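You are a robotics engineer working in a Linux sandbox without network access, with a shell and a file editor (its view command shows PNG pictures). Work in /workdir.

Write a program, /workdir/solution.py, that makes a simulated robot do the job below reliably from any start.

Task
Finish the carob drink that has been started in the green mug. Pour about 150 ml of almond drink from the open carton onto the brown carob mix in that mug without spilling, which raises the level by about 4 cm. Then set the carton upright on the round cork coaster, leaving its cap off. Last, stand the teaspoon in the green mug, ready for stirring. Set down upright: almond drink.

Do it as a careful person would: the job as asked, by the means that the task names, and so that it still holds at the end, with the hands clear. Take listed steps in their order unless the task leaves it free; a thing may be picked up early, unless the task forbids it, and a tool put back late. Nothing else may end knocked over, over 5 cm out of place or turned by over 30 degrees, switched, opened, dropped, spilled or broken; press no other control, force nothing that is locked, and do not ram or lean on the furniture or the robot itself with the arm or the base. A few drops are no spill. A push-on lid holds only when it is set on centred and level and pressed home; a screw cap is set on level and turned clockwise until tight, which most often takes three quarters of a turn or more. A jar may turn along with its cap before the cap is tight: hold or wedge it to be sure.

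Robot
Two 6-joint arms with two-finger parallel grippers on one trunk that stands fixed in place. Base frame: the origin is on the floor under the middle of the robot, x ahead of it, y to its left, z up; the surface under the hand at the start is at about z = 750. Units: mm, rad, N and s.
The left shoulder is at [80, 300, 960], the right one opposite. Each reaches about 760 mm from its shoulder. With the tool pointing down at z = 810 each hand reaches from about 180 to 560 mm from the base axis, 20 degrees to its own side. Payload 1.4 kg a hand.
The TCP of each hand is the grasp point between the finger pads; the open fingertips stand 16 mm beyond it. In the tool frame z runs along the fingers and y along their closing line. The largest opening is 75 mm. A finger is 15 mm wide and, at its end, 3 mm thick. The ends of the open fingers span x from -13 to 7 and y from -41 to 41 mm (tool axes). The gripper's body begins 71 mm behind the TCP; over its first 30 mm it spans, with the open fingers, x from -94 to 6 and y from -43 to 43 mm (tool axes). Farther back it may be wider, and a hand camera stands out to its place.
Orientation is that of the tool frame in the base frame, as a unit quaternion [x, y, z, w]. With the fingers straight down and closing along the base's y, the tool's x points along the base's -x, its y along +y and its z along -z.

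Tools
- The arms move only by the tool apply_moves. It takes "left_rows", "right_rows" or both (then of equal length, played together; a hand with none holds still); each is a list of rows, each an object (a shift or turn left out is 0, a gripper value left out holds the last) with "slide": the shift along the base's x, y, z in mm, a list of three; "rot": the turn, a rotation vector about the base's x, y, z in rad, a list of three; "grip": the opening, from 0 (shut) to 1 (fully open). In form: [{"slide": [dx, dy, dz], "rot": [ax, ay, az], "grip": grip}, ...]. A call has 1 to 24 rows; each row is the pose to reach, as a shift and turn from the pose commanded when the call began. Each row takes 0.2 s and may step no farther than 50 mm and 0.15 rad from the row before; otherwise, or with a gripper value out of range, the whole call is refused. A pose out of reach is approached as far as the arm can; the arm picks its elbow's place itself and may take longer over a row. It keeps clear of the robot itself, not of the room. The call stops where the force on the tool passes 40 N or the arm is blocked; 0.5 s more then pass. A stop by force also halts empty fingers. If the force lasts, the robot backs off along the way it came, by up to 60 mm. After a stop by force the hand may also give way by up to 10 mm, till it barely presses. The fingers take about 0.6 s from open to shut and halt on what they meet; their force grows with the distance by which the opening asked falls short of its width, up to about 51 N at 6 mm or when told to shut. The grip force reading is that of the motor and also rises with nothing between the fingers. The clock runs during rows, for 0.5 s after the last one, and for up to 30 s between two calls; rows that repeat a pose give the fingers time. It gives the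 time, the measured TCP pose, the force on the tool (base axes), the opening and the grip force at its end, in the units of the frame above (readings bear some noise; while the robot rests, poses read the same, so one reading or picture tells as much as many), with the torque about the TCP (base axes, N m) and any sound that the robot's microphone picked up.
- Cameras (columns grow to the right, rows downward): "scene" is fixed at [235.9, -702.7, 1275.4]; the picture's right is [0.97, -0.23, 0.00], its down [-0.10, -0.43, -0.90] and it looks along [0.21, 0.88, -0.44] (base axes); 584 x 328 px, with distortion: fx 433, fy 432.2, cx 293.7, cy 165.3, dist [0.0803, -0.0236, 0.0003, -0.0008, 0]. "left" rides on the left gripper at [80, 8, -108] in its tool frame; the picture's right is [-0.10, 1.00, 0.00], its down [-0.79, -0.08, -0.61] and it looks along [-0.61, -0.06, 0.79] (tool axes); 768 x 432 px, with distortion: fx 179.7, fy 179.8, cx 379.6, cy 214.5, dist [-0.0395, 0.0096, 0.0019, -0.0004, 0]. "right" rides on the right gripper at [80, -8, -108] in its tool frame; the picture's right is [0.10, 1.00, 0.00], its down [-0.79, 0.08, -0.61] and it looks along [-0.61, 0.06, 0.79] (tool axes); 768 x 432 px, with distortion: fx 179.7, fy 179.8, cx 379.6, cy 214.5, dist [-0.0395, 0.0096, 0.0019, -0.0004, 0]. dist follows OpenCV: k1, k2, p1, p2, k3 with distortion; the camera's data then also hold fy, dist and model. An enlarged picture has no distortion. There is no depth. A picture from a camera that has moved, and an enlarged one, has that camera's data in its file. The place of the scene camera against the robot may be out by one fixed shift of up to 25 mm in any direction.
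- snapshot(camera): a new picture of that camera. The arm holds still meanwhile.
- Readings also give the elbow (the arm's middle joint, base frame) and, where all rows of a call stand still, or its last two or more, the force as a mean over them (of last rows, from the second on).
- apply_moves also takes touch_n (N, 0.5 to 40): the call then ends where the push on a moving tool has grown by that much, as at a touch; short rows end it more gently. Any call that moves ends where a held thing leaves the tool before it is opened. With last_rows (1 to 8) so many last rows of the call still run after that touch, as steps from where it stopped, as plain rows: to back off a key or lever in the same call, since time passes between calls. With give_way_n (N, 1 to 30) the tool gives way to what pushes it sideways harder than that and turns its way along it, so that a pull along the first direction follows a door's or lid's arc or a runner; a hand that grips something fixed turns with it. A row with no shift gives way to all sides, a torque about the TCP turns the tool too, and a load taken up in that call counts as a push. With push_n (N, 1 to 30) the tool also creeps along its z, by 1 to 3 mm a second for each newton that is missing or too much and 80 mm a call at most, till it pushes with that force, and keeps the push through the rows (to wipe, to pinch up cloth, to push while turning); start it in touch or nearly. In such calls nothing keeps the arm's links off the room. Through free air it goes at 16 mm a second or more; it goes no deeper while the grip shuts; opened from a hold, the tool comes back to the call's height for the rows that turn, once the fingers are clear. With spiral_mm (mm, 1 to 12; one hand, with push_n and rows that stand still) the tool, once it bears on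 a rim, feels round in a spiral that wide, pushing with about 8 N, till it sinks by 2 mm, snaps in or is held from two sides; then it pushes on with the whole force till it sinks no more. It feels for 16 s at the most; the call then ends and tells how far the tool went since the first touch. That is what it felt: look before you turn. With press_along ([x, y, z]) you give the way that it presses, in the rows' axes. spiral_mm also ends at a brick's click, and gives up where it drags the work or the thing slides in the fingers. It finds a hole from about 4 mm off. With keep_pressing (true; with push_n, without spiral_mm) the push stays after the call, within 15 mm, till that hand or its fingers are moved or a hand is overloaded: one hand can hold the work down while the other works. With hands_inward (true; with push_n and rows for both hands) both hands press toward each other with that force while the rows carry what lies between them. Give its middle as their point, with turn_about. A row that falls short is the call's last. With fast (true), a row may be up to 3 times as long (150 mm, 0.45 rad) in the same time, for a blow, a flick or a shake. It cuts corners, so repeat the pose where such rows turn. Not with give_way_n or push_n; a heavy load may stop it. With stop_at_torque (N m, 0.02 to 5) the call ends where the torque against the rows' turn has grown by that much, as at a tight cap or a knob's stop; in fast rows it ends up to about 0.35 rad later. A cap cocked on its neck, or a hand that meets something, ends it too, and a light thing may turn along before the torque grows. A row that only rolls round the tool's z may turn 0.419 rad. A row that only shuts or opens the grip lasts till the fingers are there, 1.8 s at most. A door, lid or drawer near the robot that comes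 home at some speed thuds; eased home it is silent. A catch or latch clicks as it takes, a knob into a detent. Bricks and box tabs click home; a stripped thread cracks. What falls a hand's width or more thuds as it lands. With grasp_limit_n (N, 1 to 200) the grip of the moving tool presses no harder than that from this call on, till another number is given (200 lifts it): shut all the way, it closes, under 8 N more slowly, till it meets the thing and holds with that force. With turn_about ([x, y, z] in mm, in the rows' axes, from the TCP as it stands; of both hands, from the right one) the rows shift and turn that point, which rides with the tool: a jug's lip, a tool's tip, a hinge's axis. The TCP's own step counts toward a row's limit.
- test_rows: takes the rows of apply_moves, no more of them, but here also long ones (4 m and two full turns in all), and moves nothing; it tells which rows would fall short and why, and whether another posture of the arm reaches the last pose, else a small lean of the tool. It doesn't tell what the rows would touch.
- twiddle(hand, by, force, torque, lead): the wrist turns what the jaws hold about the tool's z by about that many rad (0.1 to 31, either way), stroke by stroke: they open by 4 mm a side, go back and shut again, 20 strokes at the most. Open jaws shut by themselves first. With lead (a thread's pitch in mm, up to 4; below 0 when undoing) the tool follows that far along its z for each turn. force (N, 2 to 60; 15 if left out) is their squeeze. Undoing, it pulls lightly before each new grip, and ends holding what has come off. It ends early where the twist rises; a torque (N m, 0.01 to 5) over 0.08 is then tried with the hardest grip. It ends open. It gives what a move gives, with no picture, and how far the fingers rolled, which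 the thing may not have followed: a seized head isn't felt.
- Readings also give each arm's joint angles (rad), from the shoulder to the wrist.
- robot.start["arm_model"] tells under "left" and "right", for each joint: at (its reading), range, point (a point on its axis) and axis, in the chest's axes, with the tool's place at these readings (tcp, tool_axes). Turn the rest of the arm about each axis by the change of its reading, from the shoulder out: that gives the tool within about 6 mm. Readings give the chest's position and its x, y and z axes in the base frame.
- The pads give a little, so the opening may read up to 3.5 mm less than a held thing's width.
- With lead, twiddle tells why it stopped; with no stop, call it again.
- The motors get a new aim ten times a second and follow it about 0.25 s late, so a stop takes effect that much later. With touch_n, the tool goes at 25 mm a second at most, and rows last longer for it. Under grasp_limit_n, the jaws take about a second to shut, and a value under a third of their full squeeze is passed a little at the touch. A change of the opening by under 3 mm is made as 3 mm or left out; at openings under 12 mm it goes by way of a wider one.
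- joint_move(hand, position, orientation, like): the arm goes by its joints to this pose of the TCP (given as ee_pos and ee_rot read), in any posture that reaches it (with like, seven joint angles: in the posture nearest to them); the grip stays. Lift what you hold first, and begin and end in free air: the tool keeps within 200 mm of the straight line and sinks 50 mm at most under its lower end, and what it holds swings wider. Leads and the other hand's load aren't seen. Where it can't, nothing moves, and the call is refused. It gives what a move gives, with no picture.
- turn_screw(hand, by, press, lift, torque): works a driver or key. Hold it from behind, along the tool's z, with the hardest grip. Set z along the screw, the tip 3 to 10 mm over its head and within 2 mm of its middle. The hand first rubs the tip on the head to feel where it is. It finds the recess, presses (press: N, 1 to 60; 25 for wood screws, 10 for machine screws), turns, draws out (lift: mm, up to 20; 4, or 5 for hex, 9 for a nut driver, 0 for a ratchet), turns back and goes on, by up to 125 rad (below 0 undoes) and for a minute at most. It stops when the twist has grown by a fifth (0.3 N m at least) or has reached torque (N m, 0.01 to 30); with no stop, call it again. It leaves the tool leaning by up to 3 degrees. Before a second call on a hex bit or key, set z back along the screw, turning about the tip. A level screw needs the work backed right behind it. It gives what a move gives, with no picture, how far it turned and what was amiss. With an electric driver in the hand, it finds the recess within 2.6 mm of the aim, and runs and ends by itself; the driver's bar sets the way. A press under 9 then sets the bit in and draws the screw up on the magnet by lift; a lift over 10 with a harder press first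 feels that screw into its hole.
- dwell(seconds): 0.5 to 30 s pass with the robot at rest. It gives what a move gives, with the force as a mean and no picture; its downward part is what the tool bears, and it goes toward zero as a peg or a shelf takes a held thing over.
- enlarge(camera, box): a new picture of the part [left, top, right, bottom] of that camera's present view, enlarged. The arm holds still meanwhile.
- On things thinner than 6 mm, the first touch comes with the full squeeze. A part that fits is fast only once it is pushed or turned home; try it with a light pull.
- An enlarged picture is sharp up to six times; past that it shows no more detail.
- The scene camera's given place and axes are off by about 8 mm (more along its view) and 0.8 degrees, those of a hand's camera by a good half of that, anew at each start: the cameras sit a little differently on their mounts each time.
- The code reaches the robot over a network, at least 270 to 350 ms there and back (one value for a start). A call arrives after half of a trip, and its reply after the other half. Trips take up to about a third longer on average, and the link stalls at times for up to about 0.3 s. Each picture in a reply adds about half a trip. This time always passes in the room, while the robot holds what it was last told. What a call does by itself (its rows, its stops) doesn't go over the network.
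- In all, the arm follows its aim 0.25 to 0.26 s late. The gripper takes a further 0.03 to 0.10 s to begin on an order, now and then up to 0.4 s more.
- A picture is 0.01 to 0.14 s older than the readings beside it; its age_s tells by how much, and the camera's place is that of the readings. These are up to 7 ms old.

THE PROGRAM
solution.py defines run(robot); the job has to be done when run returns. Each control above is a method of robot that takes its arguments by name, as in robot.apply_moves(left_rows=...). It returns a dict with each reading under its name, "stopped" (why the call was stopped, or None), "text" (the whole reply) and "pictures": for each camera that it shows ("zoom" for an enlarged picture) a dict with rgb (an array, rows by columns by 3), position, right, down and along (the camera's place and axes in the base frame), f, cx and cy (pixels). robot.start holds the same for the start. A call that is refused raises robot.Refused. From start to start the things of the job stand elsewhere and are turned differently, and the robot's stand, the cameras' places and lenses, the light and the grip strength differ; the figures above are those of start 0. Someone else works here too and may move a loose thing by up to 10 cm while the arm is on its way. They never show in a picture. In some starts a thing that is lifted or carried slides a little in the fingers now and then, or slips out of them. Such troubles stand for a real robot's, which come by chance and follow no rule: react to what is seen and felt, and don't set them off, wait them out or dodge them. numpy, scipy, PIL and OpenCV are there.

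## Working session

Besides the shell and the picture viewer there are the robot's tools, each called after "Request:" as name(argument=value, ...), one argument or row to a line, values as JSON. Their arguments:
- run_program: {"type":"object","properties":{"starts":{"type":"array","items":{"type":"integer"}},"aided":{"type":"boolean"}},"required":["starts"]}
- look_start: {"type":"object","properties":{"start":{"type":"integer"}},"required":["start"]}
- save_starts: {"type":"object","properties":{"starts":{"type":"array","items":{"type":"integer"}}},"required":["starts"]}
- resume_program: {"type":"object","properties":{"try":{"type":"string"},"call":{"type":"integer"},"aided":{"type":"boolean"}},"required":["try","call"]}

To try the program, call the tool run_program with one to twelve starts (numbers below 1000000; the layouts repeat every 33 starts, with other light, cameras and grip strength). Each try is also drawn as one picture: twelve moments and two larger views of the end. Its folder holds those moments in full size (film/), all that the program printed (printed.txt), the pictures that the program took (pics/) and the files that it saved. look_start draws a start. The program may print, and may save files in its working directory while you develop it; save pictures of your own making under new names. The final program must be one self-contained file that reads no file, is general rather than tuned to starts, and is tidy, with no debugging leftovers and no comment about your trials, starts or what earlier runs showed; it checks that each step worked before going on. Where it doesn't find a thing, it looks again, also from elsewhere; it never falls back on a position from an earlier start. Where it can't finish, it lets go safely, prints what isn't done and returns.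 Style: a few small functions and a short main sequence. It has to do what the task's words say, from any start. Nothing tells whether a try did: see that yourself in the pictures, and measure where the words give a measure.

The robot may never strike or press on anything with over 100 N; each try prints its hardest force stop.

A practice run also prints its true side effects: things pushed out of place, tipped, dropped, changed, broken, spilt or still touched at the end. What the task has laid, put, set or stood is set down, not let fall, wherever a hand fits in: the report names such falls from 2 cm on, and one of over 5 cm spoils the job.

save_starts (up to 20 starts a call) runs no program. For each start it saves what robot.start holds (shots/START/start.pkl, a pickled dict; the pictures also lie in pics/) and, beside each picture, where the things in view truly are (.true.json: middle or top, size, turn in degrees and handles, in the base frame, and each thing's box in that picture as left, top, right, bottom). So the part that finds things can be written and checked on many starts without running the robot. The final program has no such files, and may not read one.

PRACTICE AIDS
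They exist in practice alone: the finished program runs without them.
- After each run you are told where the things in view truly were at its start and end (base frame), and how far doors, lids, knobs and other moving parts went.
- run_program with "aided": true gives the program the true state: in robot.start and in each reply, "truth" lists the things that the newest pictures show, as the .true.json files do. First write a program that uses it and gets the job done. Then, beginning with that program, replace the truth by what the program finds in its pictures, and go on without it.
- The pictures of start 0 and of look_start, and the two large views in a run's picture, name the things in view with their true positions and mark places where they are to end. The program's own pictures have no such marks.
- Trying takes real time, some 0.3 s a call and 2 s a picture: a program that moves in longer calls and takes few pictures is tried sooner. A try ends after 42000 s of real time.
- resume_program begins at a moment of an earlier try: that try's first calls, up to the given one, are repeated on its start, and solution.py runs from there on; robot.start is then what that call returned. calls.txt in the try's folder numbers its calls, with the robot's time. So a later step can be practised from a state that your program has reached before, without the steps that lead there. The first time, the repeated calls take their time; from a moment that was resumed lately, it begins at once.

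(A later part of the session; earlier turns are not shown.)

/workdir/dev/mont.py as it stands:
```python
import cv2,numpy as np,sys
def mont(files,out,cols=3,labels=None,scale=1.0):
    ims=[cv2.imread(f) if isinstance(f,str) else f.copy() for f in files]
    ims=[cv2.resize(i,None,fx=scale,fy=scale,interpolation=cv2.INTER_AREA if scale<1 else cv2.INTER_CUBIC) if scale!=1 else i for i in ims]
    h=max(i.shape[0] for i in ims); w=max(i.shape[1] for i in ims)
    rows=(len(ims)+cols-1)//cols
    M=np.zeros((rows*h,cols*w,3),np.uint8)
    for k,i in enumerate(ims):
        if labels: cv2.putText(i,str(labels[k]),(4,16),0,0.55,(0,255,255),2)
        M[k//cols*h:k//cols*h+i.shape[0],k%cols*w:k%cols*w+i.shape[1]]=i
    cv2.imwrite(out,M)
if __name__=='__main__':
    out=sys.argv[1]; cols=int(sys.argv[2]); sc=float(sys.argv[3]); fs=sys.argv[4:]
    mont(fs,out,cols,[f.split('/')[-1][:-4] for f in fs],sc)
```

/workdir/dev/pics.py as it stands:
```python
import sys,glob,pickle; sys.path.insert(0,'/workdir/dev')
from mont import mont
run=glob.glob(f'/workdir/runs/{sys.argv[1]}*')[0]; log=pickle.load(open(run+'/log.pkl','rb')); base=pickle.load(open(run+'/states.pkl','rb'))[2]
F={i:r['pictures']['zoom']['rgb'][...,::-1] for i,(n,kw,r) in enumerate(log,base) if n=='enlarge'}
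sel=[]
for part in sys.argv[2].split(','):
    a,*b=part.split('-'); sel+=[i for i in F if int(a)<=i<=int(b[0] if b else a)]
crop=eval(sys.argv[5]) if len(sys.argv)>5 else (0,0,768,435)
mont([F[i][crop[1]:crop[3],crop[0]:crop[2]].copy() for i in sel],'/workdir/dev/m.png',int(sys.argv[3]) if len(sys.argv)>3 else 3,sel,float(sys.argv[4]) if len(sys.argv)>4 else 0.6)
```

```bash
cd /workdir; cat runs/013_start4/trace.txt runs/013_start27/trace.txt | cut -c1-170; python3 dev/pics.py 013_start4 26-100 5 0.48
```

```text
[0] > survey t=0.0
[25] survey [('mug', 'err [1. 2.]'), ('coaster', 'err [1. 2.]'), ('carton', 'err [ 9. -0.] -1deg'), True, True]
[25] > stand_spoon t=49.9
[25] > take_spoon t=49.9
[27] spoon score 0.37
[27] sight right spoon NONE
[28] spoon score 0.20
[28] sight right spoon NONE
[29] spoon score 0.39
[29] sight right spoon NONE
[30] spoon score 0.37
[30] sight right spoon NONE
[31] spoon score 0.24
[31] sight right spoon NONE
[33] spoon score 0.32
[33] sight right spoon NONE
[34] spoon score 0.25
[34] sight right spoon NONE
[35] spoon score 0.49
[35] sight right spoon NONE
[36] spoon score 0.48
[36] sight right spoon NONE
[37] spoon score 0.85
[37] sight right spoon [ 246. -221.] err [-4.  4.] -4deg
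[40] spoon score 0.89
[40] sight right spoon [ 247. -223.] err [-3.  2.] -2deg
[45] touch_down off [-0. -0. -2.]
[49] grasp_spoon False z [ 34.  -0. -94.] w 0.0
[52] spoon score 0.71
[52] sight right spoon [ 316. -189.] err [-3. -2.] -5deg
[55] spoon score 0.80
[55] sight right spoon [ 316. -185.] err [-3.  2.] -4deg
[61] touch_down off [-1.  1. -3.]
[64] grasp_spoon True z [ 34.  -0. -94.] w 7.0
[65] !! stopped stopped in row 3 (right hand): the held thing left the tool; the commanded pose is now the measured one
[65] take_spoon raised the right hand lost what it held
[65] stand_spoon raised the right hand lost what it held
[65] > let_go t=116.1
[68] !! right hand out of reach, approached as far as the arm can row 3 (row 3: joint 4 at its end (1 is at the shoulder); short by 5.0 mm and 0.0 rad)
[69] > stand_spoon t=122.9
[69] > take_spoon t=122.9
[71] spoon score 0.71
[71] sight right spoon [ 384. -221.] err [-6. -0.] 1deg
[74] spoon score 0.84
[74] sight right spoon [ 388. -221.] err [-0. -0.] -3deg
[80] touch_down off [-1.  1. -4.]
[83] grasp_spoon True z [ 17.  -0. -98.] w 8.2
[87] sight left mug [411.   6.] err [ 2. -1.]
[0] > survey t=0.0
[25] survey [('coaster', 'err [3. 2.]'), ('mug', 'err [5. 2.]'), ('carton', 'err [6. 1.] 0deg'), True, True]
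[25] > stand_spoon t=48.3
[25] > take_spoon t=48.3
[27] spoon score 0.45
[27] sight right spoon NONE
[28] spoon score 0.55
[28] sight right spoon NONE
[29] spoon score 0.55
[29] sight right spoon NONE
[30] spoon score 0.49
[30] sight right spoon NONE
[31] spoon score 0.46
[31] sight right spoon NONE
[33] spoon score 0.47
[33] sight right spoon NONE
[34] spoon score 0.44
[34] sight right spoon NONE
[35] spoon score 0.50
[35] sight right spoon NONE
[36] spoon score 0.56
[36] sight right spoon NONE
[37] spoon score 0.36
[37] sight right spoon NONE
[38] spoon score 0.50
[38] sight right spoon NONE
[40] spoon score 0.50
[40] sight right spoon NONE
[41] spoon score 0.63
[41] sight right spoon [ 522. -215.] err [-4.  4.] -2deg
[44] spoon score 0.69
[44] sight right spoon [ 518. -221.] err [-8. -2.] 0deg
[51] touch_down off [ 2. -0. -3.]
[54] grasp_spoon True z [   0.    0. -100.] w 1.8
[63] touch_down off [ 0. -0. -3.]
[65] lay_spoon [ 522. -215.]
[67] spoon score 0.84
[67] sight right spoon [ 536. -211.] err [ 2. -2.] -1deg
[70] spoon score 0.68
[70] sight right spoon [ 534. -210.] err [ 2. -0.] 1deg
[74] touch_down off [ 0.  1. -0.]
[77] grasp_spoon True z [   0.    0. -100.] w 5.4
[86] touch_down off [-1. -1. -1.]
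[88] lay_spoon [ 536. -211.]
[90] spoon score 0.81
[90] sight right spoon [ 536. -212.] err [ 2. -2.] -1deg
[93] spoon score 0.71
[93] sight right spoon [ 534. -211.] err [ 1. -1.] 2deg
[99] touch_down off [ 2. -0. -2.]
[102] grasp_spoon True z [ 34.  -0. -94.] w 6.8
[106] sight left mug [513.  17.] err [6. 2.]
```

View /workdir/dev/m.png

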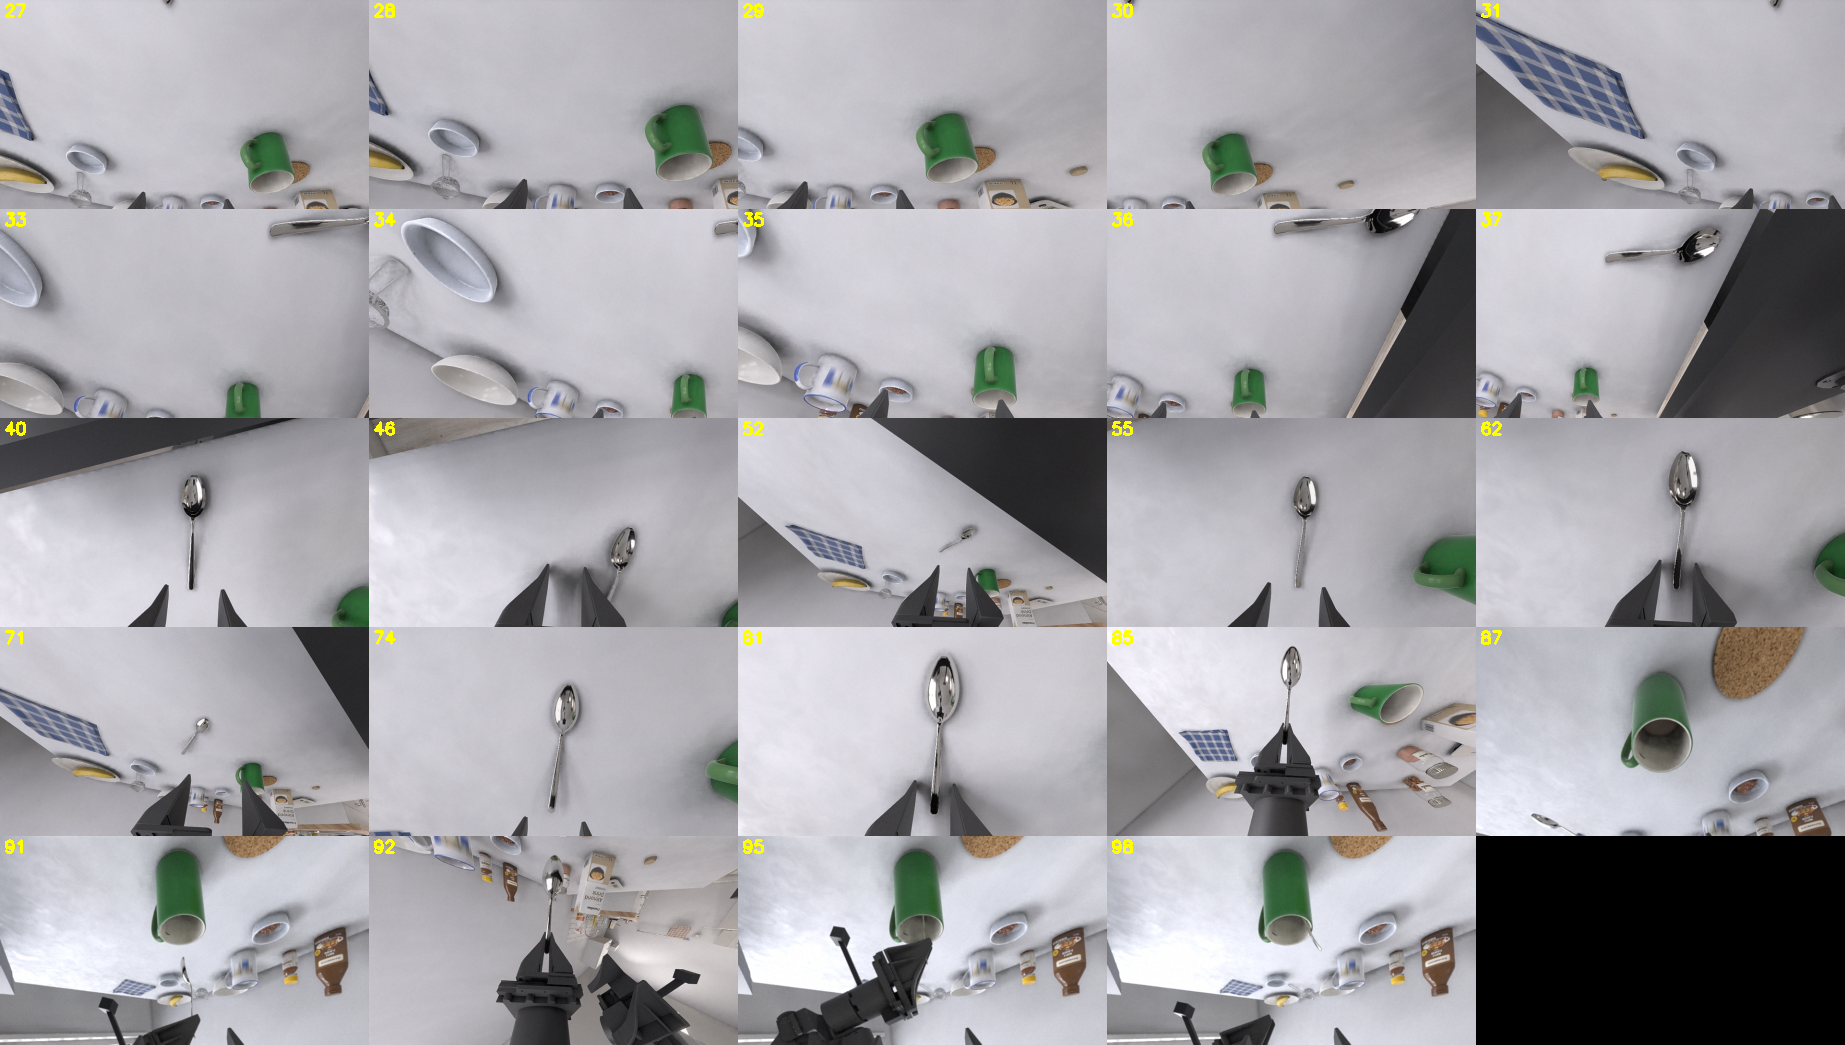

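```bash
cd /workdir; ls; ls dev runs; wc -l src/*.py; cat src/a_base.py src/b_arm.py
```

```text
__pycache__
dev
pics
runs
shots
solution.py
src
start0
dev:
D.pkl
SP.pkl
e1.py
e2.py
e3.py
ed.py
errfit.py
feas.py
harness.py
kin.py
lay.py
load.py
m.png
m0.png
m1.png
m2.png
mk.sh
mont.py
only.txt
ov.py
pics.py
show.py
src_v1
stiff.py
stiff2.py
summ.py
survey.py
t.py
t2.py
t3.py
traces.py
truecam.py
x1.py
x2.py
x3.py
x4.py
xlib.py

runs:
003_start0
004_start29
005_start14
005_start21
005_start3
005_start8
006_start33
006_start34
006_start35
006_start36
007_start27
008_start27
009_start27
010_start27
011_start27
012_start27
013_start27
013_start4
  186 src/a_base.py
  154 src/b_arm.py
  299 src/c_see.py
  224 src/d_plan.py
  336 src/e_steps.py
   42 src/f_main.py
 1241 total
"""Pours almond drink into the green mug, sets the carton on the coaster and stands the teaspoon in the mug.

Poses are 4x4 matrices in the base frame, lengths are in mm and angles in rad.
"""
import itertools
import time

import cv2
import numpy as np
from scipy.ndimage import map_coordinates
from scipy.optimize import least_squares
from scipy.spatial.transform import Rotation

DEG = np.pi / 180
UP = np.array([0.0, 0.0, 1.0])

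# Sizes of the things
TABLE = 750.0
MUG_TOP, MUG_OUTER, MUG_INNER = TABLE + 95, 39.0, 34.5
COASTER_TOP, COASTER_RADIUS = TABLE + 6, 50.0
CARTON = np.array([90.0, 61.0, 191.0])
SPOUT_TOP, SPOUT_RADIUS = 203.0, 11.0
CARTON_MIDDLE = np.array([0.0, 0.0, 80.0])
CARTON_BALLS = np.array([[x, 0, z, 42.0] for x in (-18, 18) for z in (25, 72, 120, 168)])
HEAVIEST = 10.5  # N, a full carton
SPOON_TIP = np.array([70.0, 0.0, 12.0])

# The job
RISE = 40.0  # of the level in the mug
CARTON_SQUEEZE = 24  # N
CARRY_HEIGHT = 35.0
POUR_PITCHES = np.array([18, 22, 26, 30]) * DEG
POUR_SIDE = 72 * DEG  # the carton tips this far to the right of where the fingers point
DRY_TILT, LAST_TILT = 46 * DEG, 97 * DEG

# The arms
SIDE = {"left": 1, "right": -1}
UPPER_ARM, FOREARM, ELBOW_OFFSET, WRIST_LINK = 264.0, 252.2, 0.2402, 74.0
WRIST_TO_TCP = np.array([44.0, 0.0, 166.3])
JOINT_MIN = np.array([-2.5, -1.536, 0.035, -1.536, -1.536, -2.059])
JOINT_MAX = np.array([2.5, 2.059, 3.054, 1.536, 1.536, 2.059])
SOFTNESS = 1e-3 / np.array([80, 90, 65, 11, 10, 10])  # rad for each N mm
FINGERTIPS = np.array([[7.0, -39.5, 16.0], [7.0, 39.5, 16.0]])
OPENING = 75.0
# Balls (x, y, z, radius) in the tool frame that cover wrist, camera and gripper; the last four are the fingers
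HAND_BALLS = np.array([[-44, 0, -135, 35], [-44, 0, -100, 38], [30, 0, -108, 15], [55, 4, -108, 12], [80, 8, -108, 20]]
                      + [[x, y, z, r] for x, z, r in ((-72, -68, 28), (-44, -62, 28), (-14, -62, 28), (-20, -25, 20),
                                                      (-3, 5, 12)) for y in (-36, 36)], float)
# Spread of what the readings leave out: joint offsets, shift of the arm, shift and turn of the camera on its mount
ERROR_SPREAD = np.r_[np.array([0.9, 0.9, 0.9, 3, 3, 3]) * DEG, [2.5] * 3, [3.0, 3.0, 5.0], [0.35 * DEG] * 3]
# Postures high above the table: out of the way, and looking at the work area with the wrist turned various ways
PARKED = {"left": [0.4, -0.08, 1.18, 1.4, 0, 0], "right": [-0.2, -0.08, 1.18, 1.4, 0, 0]}
LOOKOUTS = {"left": [[-0.15, -0.08, 1.18, 1.4, -0.2, 0.3], [0.7, -0.1, 0.95, 1.4, 1.1, -1.4],
                     [-0.28, -0.3, 1.3, 1.1, 0.24, -1.5], [-0.6, -0.19, 1.15, 1.3, -0.82, 0.96]],
            "right": [[0.41, 0.06, 1.07, 1.4, -0.2, 0.3], [0.93, -0.08, 0.95, 1.35, 0.76, -0.83],
                      [0.47, -0.15, 1.0, 1.3, -0.27, 1.6], [0.0, 0.1, 0.95, 1.2, -0.85, 1.5]]}


class Trouble(Exception):
    """A step cannot be finished."""


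# ---------------------------------------------------------------- geometry

def turn(axis, angle):
    """Rotation matrix about x, y or z."""
    i = "xyz".index(axis)
    j, k = (i + 1) % 3, (i + 2) % 3
    R = np.eye(3)
    R[j, j] = R[k, k] = np.cos(angle)
    R[k, j] = np.sin(angle)
    R[j, k] = -R[k, j]
    return R


def pose(position=(0, 0, 0), rotation=np.eye(3)):
    T = np.eye(4)
    T[:3, :3], T[:3, 3] = rotation, position
    return T


def place(T, points):
    """Points given in the frame T, in the frame that T is given in."""
    return np.asarray(points, float) @ T[:3, :3].T + T[:3, 3]


def standing(x, y, yaw=0.0, z=TABLE):
    return pose([x, y, z], turn("z", yaw))


def above(T, height):
    return pose(height * UP) @ T


def pointing(heading, pitch, roll=0.0):
    """Tool orientation with the fingers along a heading and pitched down; at roll 0 the camera is underneath."""
    return turn("z", heading) @ turn("y", np.pi / 2 + pitch) @ turn("z", roll)


def rotvec(R):
    return Rotation.from_matrix(R).as_rotvec()


def matrix(vector):
    return Rotation.from_rotvec(vector).as_matrix()


def unit(vectors):
    return vectors / np.linalg.norm(vectors, axis=-1, keepdims=True)


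def ring(angles):
    return np.stack([np.cos(angles), np.sin(angles), np.zeros_like(angles)], axis=-1)


def lattice(*axes):
    return np.array(list(itertools.product(*axes)), float)


def around(spot, reach, top=TABLE):
    """The corners of a box on the table round a spot."""
    return lattice(spot[0] + np.array([-reach, reach]), spot[1] + np.array([-reach, reach]), [TABLE, top])


def bearing(start, end):
    return np.arctan2(end[1] - start[1], end[0] - start[0])


def apart(a, b):
    return np.hypot(a[0] - b[0], a[1] - b[1])


def wrap(angle, period=2 * np.pi):
    return (angle + period / 2) % period - period / 2


def between(A, B, step=40.0, angle=0.12):
    """Poses on the straight way from A to B, without A."""
    shift, spin = B[:3, 3] - A[:3, 3], rotvec(B[:3, :3] @ A[:3, :3].T)
    n = int(max(np.linalg.norm(shift) / step, np.linalg.norm(spin) / angle)) + 1
    return [pose(A[:3, 3] + shift * i / n, matrix(spin * i / n) @ A[:3, :3]) for i in range(1, n + 1)]


def chain(side, q):
    """Shoulder, elbow and the two wrist points at the joint angles q, and the TCP's pose."""
    yaw = turn("z", q[0])
    wrist = yaw @ turn("y", q[1] + q[2] + q[3])
    links = [[60, 300 * side, 960] + 20 * yaw[:, 0], UPPER_ARM * yaw @ turn("y", q[1])[:, 2],
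             FOREARM * yaw @ turn("y", q[1] + q[2] - ELBOW_OFFSET)[:, 2], WRIST_LINK * wrist[:, 2]]
    points, R = np.cumsum(links, axis=0), wrist @ turn("x", q[4]) @ turn("z", q[5])
    return points, pose(points[3] + R @ WRIST_TO_TCP, R)


def forward(side, q):
    return chain(side, q)[1]


def body(side, q):
    """Balls (x, y, z, radius) that cover the arm and its hand."""
    points, T = chain(side, q)
    links = np.vstack([np.linspace(A, B, 6) for A, B in zip(points, points[1:])])
    return np.vstack([np.c_[links, np.full(len(links), 45.0)], np.c_[place(T, HAND_BALLS[:, :3]), HAND_BALLS[:, 3]]])


def gap(balls, others):
    """The least distance between two sets of balls."""
    return (np.linalg.norm(balls[:, None, :3] - others[:, :3], axis=2) - balls[:, 3:] - others[:, 3]).min()


def inverse(side, T):
    """Joint angles for a TCP pose, or None if it is too far away."""
    x, y, z = T[:3, 3] - T[:3, :3] @ WRIST_TO_TCP - [60, 300 * side, 960]
    yaw = np.arctan2(y, x)
    M = turn("z", -yaw) @ T[:3, :3]
    pitch = np.arctan2(M[0, 2], M[2, 2]) % (2 * np.pi)
    out, up = np.hypot(x, y) - 20 - WRIST_LINK * np.sin(pitch), z - WRIST_LINK * np.cos(pitch)
    cosine = (out ** 2 + up ** 2 - UPPER_ARM ** 2 - FOREARM ** 2) / (2 * UPPER_ARM * FOREARM)
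    if abs(cosine) > 1:
        return None
    bend = np.arccos(cosine)
    shoulder = np.arctan2(out, up) - np.arctan2(FOREARM * np.sin(bend), UPPER_ARM + FOREARM * cosine)
    elbow = bend + ELBOW_OFFSET
    swing, roll = -np.arcsin(np.clip(M[1, 2], -1, 1)), np.arctan2(M[1, 0], M[1, 1])
    return np.array([yaw, shoulder, elbow, pitch - shoulder - elbow, swing, roll])


# ---------------------------------------------------------------- arms

class Arm:
    """One arm with its camera. It takes and gives true poses: the readings corrected by the errors in `error`."""

    def __init__(self, robot, name):
        self.robot, self.name, self.side = robot, name, SIDE[name]
        self.shoulder = np.array([60.0, 300.0 * self.side])
        self.readings = dict(robot.start)
        self.error = np.zeros(len(ERROR_SPREAD))
        self.home = self.joints()
        self.lens = robot.start["pictures"][name]
        self.mount = np.linalg.inv(self.read_pose()) @ picture_pose(self.lens)
        self.white = self.tips = None
        self.hold = None  # the TCP's pose in the frame of the thing that it holds
        self.taken_at, self.held_width = None, 0.0
        self.load, self.load_point = 0.0, np.zeros(3)

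    def read(self, key):
        return np.array(self.readings[f"{self.name}_{key}"], float)

    def read_pose(self):
        return pose(self.read("ee_pos"), Rotation.from_quat(self.read("ee_rot")).as_matrix())

    def joints(self):
        j, mirror = self.read("joint angles"), -self.side
        return np.array([mirror * j[0], j[1], j[3], j[4], mirror * (j[5] - np.pi / 2), mirror * j[6]])

    def shift(self, error):
        """Shift of the whole arm; the joint offsets are taken to leave the TCP in place at the home posture."""
        return error[6:9] + forward(self.side, self.home)[:3, 3] - forward(self.side, self.home + error[:6])[:3, 3]

    def pose(self, q=None, error=None):
        error = self.error if error is None else error
        return pose(self.shift(error)) @ forward(self.side, (self.joints() if q is None else q) + error[:6])

    def held_pose(self):
        return self.pose() @ np.linalg.inv(self.hold)

    def true_mount(self, error=None):
        error = self.error if error is None else error
        return self.mount @ pose(error[9:12], matrix(error[12:15]))

    def body(self, q=None):
        q = self.joints() if q is None else q
        return body(self.side, q + self.error[:6]) + np.r_[self.shift(self.error), 0]

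    def bulk(self, q=None):
        """Balls that cover the arm together with the carton, if it holds that."""
        if self.hold is None or self.name != "left":
            return self.body(q)
        carton = place(self.pose(q) @ np.linalg.inv(self.hold), CARTON_BALLS[:, :3])
        return np.vstack([self.body(q), np.c_[carton, CARTON_BALLS[:, 3]]])

    def solve(self, T):
        """The joint readings at which the tool truly is at T, or None."""
        q = inverse(self.side, pose(-self.shift(self.error)) @ T)
        return None if q is None else q - self.error[:6]

    def margin(self, T, load=0.0):
        """How far the joints stay from their limits at T under a load; below zero where T is out of reach."""
        q = self.solve(T)
        if q is None:
            return -1.0
        both = np.array([q, self.aim(q, load)])
        return min((both - JOINT_MIN).min(), (JOINT_MAX - both).min(), both[:, 2].min() - ELBOW_OFFSET - 0.15)

    def levers(self, q):
        """How fast each joint raises the load."""
        heights = [place(forward(self.side, q + nudge), self.load_point)[2] for nudge in np.eye(7, 6) * 1e-4]
        return (np.array(heights[:6]) - heights[6]) / 1e-4

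    def aim(self, q, load):
        """The posture to ask for so that the soft joints come to rest at q under a load (N)."""
        return q + load * SOFTNESS * self.levers(q) if load else q

    def send(self, rows, **options):
        reply = self.robot.apply_moves(**{f"{self.name}_rows": rows}, **options)
        self.readings.update(reply)
        if "now the measured one" in (reply["stopped"] or ""):
            self.load = 0.0
        if self.hold is not None and self.read("grip_width") < self.held_width / 2:
            self.hold, self.load = None, 0.0
            raise Trouble(f"the {self.name} hand lost what it held")
        if reply["stopped"]:
            raise Trouble(f"the {self.name} arm was stopped: {reply['stopped']}")

    def play(self, postures, load=None):
        """Runs through joint postures, a row for each, going over to a new load; then weighs the load by the sag."""
        origin = forward(self.side, self.aim(self.joints(), self.load))
        loads = np.linspace(self.load, self.load if load is None else load, len(postures) + 1)[1:]
        aims = [forward(self.side, self.aim(q, weight)) for q, weight in zip(postures, loads)]
        self.load = loads[-1]
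        for first in range(0, len(aims), 24):
            self.send([{"slide": (T[:3, 3] - origin[:3, 3]).tolist(),
                        "rot": rotvec(T[:3, :3] @ origin[:3, :3].T).tolist()} for T in aims[first:first + 24]])
            origin = aims[first:first + 24][-1]
        if self.load:
            levers = self.levers(postures[-1])
            self.load += levers @ (postures[-1] - self.joints()) / (levers @ (SOFTNESS * levers))

    def move(self, *path, step=35.0, angle=0.11, load=None):
        """Moves in straight lines through the poses of a path."""
        path = (self.pose(),) + path
        postures = [self.solve(T) for A, B in zip(path, path[1:]) for T in between(A, B, step, angle)]
        if any(q is None for q in postures):
            raise Trouble(f"a pose is out of the {self.name} arm's reach")
        self.play(postures, load)

    def swing(self, *route):
        """Moves by the joints through the postures of a route."""
        postures = [self.joints()]
        for q in route:
            poses = [forward(self.side, p) for p in np.linspace(postures[-1], q, 21)]
            rows = max(len(between(A, B, 2.0, 0.006)) for A, B in zip(poses, poses[1:]))
            postures += list(np.linspace(postures[-1], q, rows + 1)[1:])
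        self.play(postures[1:])

    def open(self, width=OPENING):
        self.hold, self.load = None, 0.0
        self.send([{"grip": width / OPENING}])

    def shut(self, frame, narrowest, widest, squeeze=200):
        """Shuts the fingers on a thing that rests at frame; tells by their opening whether they hold it."""
        self.send([{"grip": 0.0}], grasp_limit_n=squeeze)
        self.held_width = float(self.read("grip_width"))
        if not narrowest < self.held_width < widest:
            return False
        found = np.linalg.inv(frame) @ self.pose()
        self.taken_at, self.hold = frame, square(found)
        return True

    def sees(self, point):
        """Whether a point is well within the camera's view, on the side that the fingers leave free."""
        x, y, z = place(np.linalg.inv(self.pose() @ self.true_mount()), point)
        return abs(x) < 1.6 * z and -1.05 * z < y < 0.05 * z

    def look(self, points=None, box=None):
        """An enlarged picture of the part of the camera's view that holds these points."""
        size = np.array(self.lens["rgb"].shape[1::-1])
        if box is None:
            pixels = project(self.pose() @ self.true_mount(), self.lens, points)
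            low, high = np.clip(pixels.min(0) - 10, 0, size - 40), np.clip(pixels.max(0) + 10, 40, size)
            box = [*low, *high]
        reply = self.robot.enlarge(camera=self.name, box=[int(edge) for edge in box])
        return View(self, reply["pictures"]["zoom"])


def square(hold):
    """A hold as the fingers leave it once shut: the thing's y axis lies along their closing line, through the TCP."""
    closing = hold[:3, 1] * np.sign(hold[1, 1])
    return pose(hold[:3, 3] * [1, 0, 1], matrix(np.cross(closing, [0, 1, 0])) @ hold[:3, :3])
```

```bash
cd /workdir; cat src/c_see.py
```

```text
# ---------------------------------------------------------------- seeing

def picture_pose(picture):
    axes = np.c_[picture["right"], picture["down"], picture["along"]]
    return pose(picture["position"], Rotation.from_matrix(axes).as_matrix())


def project(camera, lens, points):
    """Pixels of points as a pinhole camera sees them; those behind it land far outside the picture."""
    local = (np.asarray(points, float) - camera[:3, 3]) @ camera[:3, :3]
    return local[..., :2] / np.maximum(local[..., 2:], 1.0) * lens["f"] + [lens["cx"], lens["cy"]]


def ramp(values, low, high):
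    return np.clip((values - low) / (high - low), 0, 1).astype(np.float32)


class View:
    """A picture of a hand camera, split into the colour channels by which the things are told apart."""

    def __init__(self, arm, picture):
        self.arm, self.lens, self.q = arm, picture, arm.joints()
        logs = np.log(cv2.GaussianBlur(picture["rgb"].astype(np.float32), (0, 0), 0.7) + 6)
        light = logs.mean(2)
        if arm.white is None:
            grey = (light > np.percentile(light, 45)) & (np.ptp(logs, axis=2) < 0.4)
            arm.white = np.median((logs - light[..., None])[grey], axis=0)
        red, green, blue = np.moveaxis(logs - arm.white, 2, 0)
        warm, greenness = red - blue, green - np.maximum(red, blue)
        yellowish = ramp(green - blue - 0.8 * (red - green), -0.1, 0.02) * ramp(greenness, 0.1, 0.03)
        cork = ramp(cv2.dilate(cv2.blur(warm, (5, 5)), np.ones((7, 7))), 0.5, 0.62)
        self.grain = max(picture["f"] / 300, 1.0)
        contrast = cv2.morphologyEx(light, cv2.MORPH_GRADIENT, np.ones((int(2 * self.grain) + 1,) * 2))
        self.channels = {"light": light, "pink": red + blue - 2 * green, "green": ramp(greenness, 0, 0.3),
                         "busy": ramp(contrast, 0.06, 0.25),
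                         "cork": ramp(warm, 0.1, 0.6) * yellowish,
                         "beige": ramp(warm, 0.03, 0.3) * yellowish * (1 - cork)}

    def camera(self, error=None):
        return self.arm.pose(self.q, error) @ self.arm.true_mount(error)

    def pixels(self, points):
        return project(self.camera(), self.lens, points)

    def sample(self, channel, pixels):
        """Values of a channel at pixels, NaN outside the picture."""
        return map_coordinates(self.channels[channel], [pixels[..., 1], pixels[..., 0]], order=1, cval=np.nan)

    def from_above(self, channel, z, centre, reach, cell):
        """A channel laid out on the level plane at height z, round a centre; also the steps of that grid."""
        steps = np.arange(-(reach // cell), reach // cell + 1) * cell
        x, y = np.meshgrid(centre[0] + steps, centre[1] + steps, indexing="ij")
        return self.sample(channel, self.pixels(np.dstack([x, y, np.full(x.shape, z)]))), steps


def mug_shape(u, v):
    """The opening from above, with the green wall showing on the +u side. Gives masks: colour, no colour."""
    r = np.hypot(u, v)
    return (r > 40) & (r < 52) & (u > 22), (r < 33) | ((r > 44) & (r < 54) & (u < 0))


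def coaster_shape(u, v):
    r = np.hypot(u, v)
    return r < 46, (r > 55) & (r < 66)


def carton_shape(u, v):
    outside = np.maximum(abs(u) - CARTON[0] / 2, abs(v) - CARTON[1] / 2)
    return (outside < -2) & (np.hypot(u, v) > 20), ((outside > 3) & (outside < 13)) | (np.hypot(u, v) < 10)


def spoon_shape(u, v):
    """The bowl lies on the +u side."""
    handle = np.maximum(abs(v) - np.interp(u, [-70, 26], [5, 2]), abs(u + 20) - 50)
    outside = np.minimum(handle, 14.5 * (np.hypot((u - 48) / 22, v / 14.5) - 1))
    return outside < 0.8, (outside > 5) & (outside < 20)


def match(layout, steps, shape, angles, strictness=1.0):
    """Where a shape fits best into a layout from above: score, offset from the centre and angle."""
    cell = steps[1] - steps[0]
    span = np.arange(-(90 // cell), 90 // cell + 1) * cell
    x, y = np.meshgrid(span, span, indexing="ij")
    layout, best = np.nan_to_num(layout).astype(np.float32), (-np.inf, None, None)
    for angle in angles:
        on, off = shape(x * np.cos(angle) + y * np.sin(angle), y * np.cos(angle) - x * np.sin(angle))
        score = cv2.filter2D(layout, -1, (on / on.sum() - strictness * off / off.sum()).astype(np.float32),
                             borderType=cv2.BORDER_CONSTANT)
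        peak = np.unravel_index(score.argmax(), score.shape)
        best = max(best, (score[peak], steps[list(peak)], angle), key=lambda found: found[0])
    return best


def mug_outline(eye):
    """Edges seen from `eye`, in the thing's own frame: points, their way along the edge and way into the colour."""
    out, towards = ring(np.arange(0, 360, 7.5) * DEG), unit(eye * [1, 1, 0])
    near, heights = out[out @ towards > 0.4], np.linspace(10, 85, 9)
    edges = [(near * 37.9 + 95 * UP, np.cross(UP, near), near), (near * 36.1 + 2 * UP, np.cross(UP, near), -near)]
    cosine = (36.0 + 0.035 * eye[2]) / np.hypot(eye[0], eye[1])
    for side in (-1, 1) if cosine < 0.6 else ():
        normal = turn("z", side * np.arccos(cosine)) @ towards
        edges.append((np.outer(36.0 + 0.035 * heights, normal) + np.outer(heights, UP), UP, -normal))
    return edges


def coaster_outline(eye):
    out = ring(np.arange(0, 360, 9) * DEG)
    heights = np.where(out @ eye > COASTER_RADIUS, 2.5, 5.6)
    return [(out * 48.4 + np.outer(heights, UP), np.cross(UP, out), -out)]


def carton_outline(eye):
    """The beige parts: the top, the foot of the broad faces and the flap folded down on the narrow faces."""
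    edges, spread = [], np.linspace(-0.85, 0.85, 12)
    for normal in ring(np.arange(4) * np.pi / 2):
        along = np.cross(UP, normal)
        edge = normal * [45.3, 29.0, 0] + np.outer(spread, along * CARTON / 2)
        facing, narrow = (eye - edge[0]) @ normal, abs(normal[0]) > 0.5
        if eye[2] > CARTON[2] + 8 and not (facing > 0 and narrow):
            edges.append((edge + CARTON[2] * UP, along, -normal))
        if facing > 25 and not narrow:
            edges.append((edge + UP, along, UP))
        if facing > 25 and narrow:
            edges += [(normal * 46 + 162.5 * UP + np.outer(np.linspace(4, 24, 8), slope), slope, UP)
                      for slope in (UP + along, UP - along)]
            if eye[2] < CARTON[2]:
                edges.append((edge + CARTON[2] * UP, along, -UP))
    return edges


# For each thing: colour channel, height of its top, shape from above, angles to try and outline
THINGS = {
    "mug": ("green", MUG_TOP, mug_shape, np.arange(0, 360, 20) * DEG, mug_outline),
    "coaster": ("cork", COASTER_TOP, coaster_shape, [0.0], coaster_outline),
    "carton": ("beige", TABLE + CARTON[2], carton_shape, np.arange(0, 180, 7.5) * DEG, carton_outline),
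}
# How firmly a fit holds x, y and yaw to their first guess; round things have no yaw to fit
HOLD = {"mug": [0.02, 0.02, 1000], "coaster": [0.02, 0.02, 1000], "carton": [0.02, 0.02, 1]}


def trace(view, name, T, reach):
    """Finds the edges of a thing that is near the pose T: rows of own point, pixel and edge normal; and their share."""
    channel, outline = THINGS[name][0], THINGS[name][4]
    edges = outline(place(np.linalg.inv(T), view.camera()[:3, 3]))
    points, along, inward = (np.vstack([np.broadcast_to(edge[i], edge[0].shape) for edge in edges]) for i in range(3))
    pixels = view.pixels(place(T, points))
    normals = unit(view.pixels(place(T, points + along)) - pixels)[:, ::-1] * [-1, 1]
    normals *= np.sign(np.sum((view.pixels(place(T, points + inward)) - pixels) * normals, axis=1))[:, None]
    offsets = np.arange(-reach - 1.5, reach + 1.6, 0.25) * view.grain
    profiles = view.sample(channel, pixels[:, None] + normals[:, None] * offsets[:, None])
    rises = np.nan_to_num(profiles[:, 12:] - profiles[:, :-12])
    peaks, index = rises.argmax(1), np.arange(rises.shape[1])
    good = ~np.isnan(profiles).any(1) & (rises.max(1) > 0.35) & (peaks > 1) & (peaks < index[-2])
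    weights = np.clip(rises - 0.6 * rises.max(1, keepdims=True), 0, None) * (abs(index - peaks[:, None]) < 8) + 1e-9
    found = pixels + normals * (weights @ offsets[6:-6] / weights.sum(1))[:, None]
    return np.c_[points, found, normals][good], good.mean()


def misfit(view, camera, edges, T):
    """How far the traced edges lie from those of a thing at the pose T, in units of the tracing noise."""
    gaps = project(camera, view.lens, place(T, edges[:, :3])) - edges[:, 3:5]
    return np.sum(gaps * edges[:, 5:7], axis=1) / view.grain


def refine(view, name, guess, frame=standing, hold=None, share=0.4, reach=8):
    """Fits the three numbers of a thing's frame to its edges; gives them and the edges, or None if too few fit."""
    values, camera, hold = guess, view.camera(), HOLD[name] if hold is None else hold
    for width in (reach, 5, 4):
        edges, found = trace(view, name, frame(*values), width)
        if found < share:
            return None
        values = least_squares(lambda x: np.r_[misfit(view, camera, edges, frame(*x)), (x - guess) * hold],
                               values, loss="soft_l1", x_scale=[1, 1, 0.02]).x
    fitting = abs(misfit(view, camera, edges, frame(*values))) < 3
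    return (values, edges) if found * fitting.mean() >= share else None


def spot_thing(view, name, centre=(500, 100), reach=450):
    """Looks for the mug, coaster or carton in one view; gives its spot (x, y, yaw) and traced edges, or None."""
    channel, top, shape, angles, _ = THINGS[name]
    score, offset, angle = match(*view.from_above(channel, top, centre, reach, 3), shape, angles)
    return refine(view, name, np.r_[centre[:2] + offset, angle if name == "carton" else 0.0]) if score > 0.4 else None


def spot_spoon(view, centre, reach, z=TABLE):
    """Looks for the spoon lying level at height z, coarsely and then finely; gives its spot (x, y, yaw), or None."""
    angles = np.arange(0, 360, 5) * DEG
    for cell, span in ((2.5, reach + 90), (1.0, 100)):
        layout, steps = view.from_above("busy", z + 7, centre, span, cell)
        disc = cv2.getStructuringElement(cv2.MORPH_ELLIPSE, (int(12 / cell) + 1,) * 2)
        solid = cv2.morphologyEx(np.nan_to_num(layout), cv2.MORPH_CLOSE, disc)
        score, offset, angle = match(solid, steps, spoon_shape, angles, strictness=1.7)
        centre, angles = centre[:2] + offset, angle + np.arange(-4, 5) * DEG
    return np.r_[centre, angle] if score > 0.6 else None


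def bare_table(view, spoon):
    """Gives a function that tells for points near the spoon how far the table round them is bare, but for the spoon."""
    layout, steps = view.from_above("busy", TABLE, spoon, 250, 2)
    u, v, _ = np.moveaxis(lattice(steps, steps, [0]).reshape(*layout.shape, 3) @ turn("z", spoon[2]), 2, 0)
    bare = (cv2.blur(np.nan_to_num(layout, nan=1), (3, 3)) < 0.3) | ((abs(u) < 86) & (abs(v) < 30))
    room = 2 * cv2.distanceTransform(bare.astype(np.uint8), cv2.DIST_L2, 3)
    return lambda points: map_coordinates(room, (points[:, :2] - spoon[:2] - steps[0]).T / 2, order=0)


def drink_level(view, mug, lowest, highest):
    """Height of the drink over the table, read where it meets the far wall of the mug; None if that is unclear."""
    eye, heights = view.camera()[:3, 3], np.arange(lowest - 3, highest + 4, 0.5)
    out = ring(bearing(eye, mug) + np.linspace(-45, 45, 41) * DEG)
    points = np.r_[mug[:2], TABLE] + (33.2 + 0.035 * heights)[:, None, None] * out + heights[:, None, None] * UP
    at_rim = points + (eye - points) * (MUG_TOP - points[..., 2:]) / (eye[2] - points[..., 2:])
    pink = np.where(np.linalg.norm(at_rim[..., :2] - mug[:2], axis=2) < MUG_INNER - 1.5,
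                    view.sample("pink", view.pixels(points)), np.nan)
    bands = np.lib.stride_tricks.sliding_window_view(pink, 6, axis=0).mean(2)
    steps = np.ma.masked_invalid(bands[:-8] - bands[8:])
    strength = np.where(steps.count(1) >= 10, np.ma.median(steps, axis=1).filled(0), 0)
    if strength.max() < 0.02:
        return None
    weights = np.clip(strength - 0.7 * strength.max(), 0, None) * (abs(np.arange(len(strength)) - strength.argmax()) < 8)
    return weights @ (heights[:len(strength)] + 3.25) / weights.sum()


def mug_mouth(view, mug):
    """Brightness over the near half of the mug's opening, where a stream shows against the dark inside."""
    points = lattice(np.arange(0, 30, 0.5), np.arange(-30, 30, 0.5), [0])
    mouth = standing(mug[0], mug[1], bearing(mug, view.camera()[:2, 3]), MUG_TOP)
    return view.sample("light", view.pixels(place(mouth, points[np.linalg.norm(points, axis=1) < 30])))


def find_fingertips(views):
    """Pixels of the open fingertips, from pictures of them against different backgrounds; None if unclear."""
    light = np.max([view.channels["light"] - np.percentile(view.channels["light"], 80) for view in views], axis=0)
    dark = cv2.morphologyEx((light < -0.5).astype(np.uint8), cv2.MORPH_OPEN, np.ones((3, 3), np.uint8))
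    count, labels, stats, _ = cv2.connectedComponentsWithStats(dark)
    rooted = [i for i in range(1, count) if i in labels[-1] and stats[i, cv2.CC_STAT_HEIGHT] > 60]
    tips = []
    for i in rooted:
        top = stats[i, cv2.CC_STAT_TOP]
        tips.append([np.nonzero(labels[top:top + 4] == i)[1].mean(), top])
    expected = project(views[0].arm.mount, views[0].lens, FINGERTIPS)
    if len(tips) != 2 or abs(np.array(sorted(tips)) - expected).max() > 75:
        return None
    return views[0].lens, np.array(sorted(tips))


def gather(views, slack):
    """The places where things were seen to stand, as (name, spot), and the sightings, as (view, place's index, edges).

    A thing that is seen farther than slack from where it was seen before counts as standing in a new place.
    """
    stands, sightings = [], []
    for view, name in itertools.product(views, THINGS):
        found = spot_thing(view, name)
        if found is None:
            continue
        spot, edges = found
        same = [i for i, (other, known) in enumerate(stands)
                if other == name and apart(spot, known) < slack and abs(wrap(spot[2] - known[2], np.pi)) < slack / 100]
        if not same:
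            same, stands = [len(stands)], stands + [(name, spot)]
        edges[:, :2] *= np.sign(np.cos(spot[2] - stands[same[0]][1][2]))
        sightings.append((view, same[0], edges))
    return stands, sightings


def adjust(arms, stands, sightings, tolerance):
    """Fits the arms' errors and the spots together to all traced edges; sets the errors and gives the spots."""
    size, first = len(ERROR_SPREAD), np.array([spot for _, spot in stands])
    hold, views = np.array([HOLD[name] for name, _ in stands]), {view for view, _, _ in sightings}

    def unpack(x):
        return dict(zip(arms, x[:2 * size].reshape(2, -1) * ERROR_SPREAD)), x[2 * size:].reshape(-1, 3)

    def residuals(x):
        errors, spots = unpack(x)
        cameras, frames = {view: view.camera(errors[view.arm]) for view in views}, [standing(*spot) for spot in spots]
        gaps = np.concatenate([misfit(view, cameras[view], edges, frames[i]) for view, i, edges in sightings]) / tolerance
        tips = [(project(arm.true_mount(errors[arm]), arm.tips[0], FINGERTIPS) - arm.tips[1]).ravel() / 2
                for arm in arms if arm.tips]
        return np.concatenate([0.6 * gaps / (1 + gaps ** 2) ** 0.25, x[:2 * size], ((spots - first) * hold).ravel(), *tips])

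    start = np.r_[np.concatenate([arm.error / ERROR_SPREAD for arm in arms]), first.ravel()]
    errors, spots = unpack(least_squares(residuals, start, x_scale="jac", ftol=1e-5, max_nfev=40).x)
    for arm in arms:
        arm.error = errors[arm]
    return spots


def calibrate(arms, views):
    """Works out the arms' errors, going through the views anew as the fit gets better; gives the things' spots."""
    for slack, tolerance in ((120, 3.0), (15, 1.0), (8, 1.0)):
        stands, sightings = gather(views, slack)
        if any(sum(view.arm is arm for view, _, _ in sightings) < 4 for arm in arms):
            raise Trouble("too little of the things is in sight")
        spots = adjust(arms, stands, sightings, tolerance)
    support = np.bincount([i for _, i, _ in sightings], [len(edges) for _, _, edges in sightings])
    return {stands[i][0]: spots[i] for i in np.argsort(support)}
```

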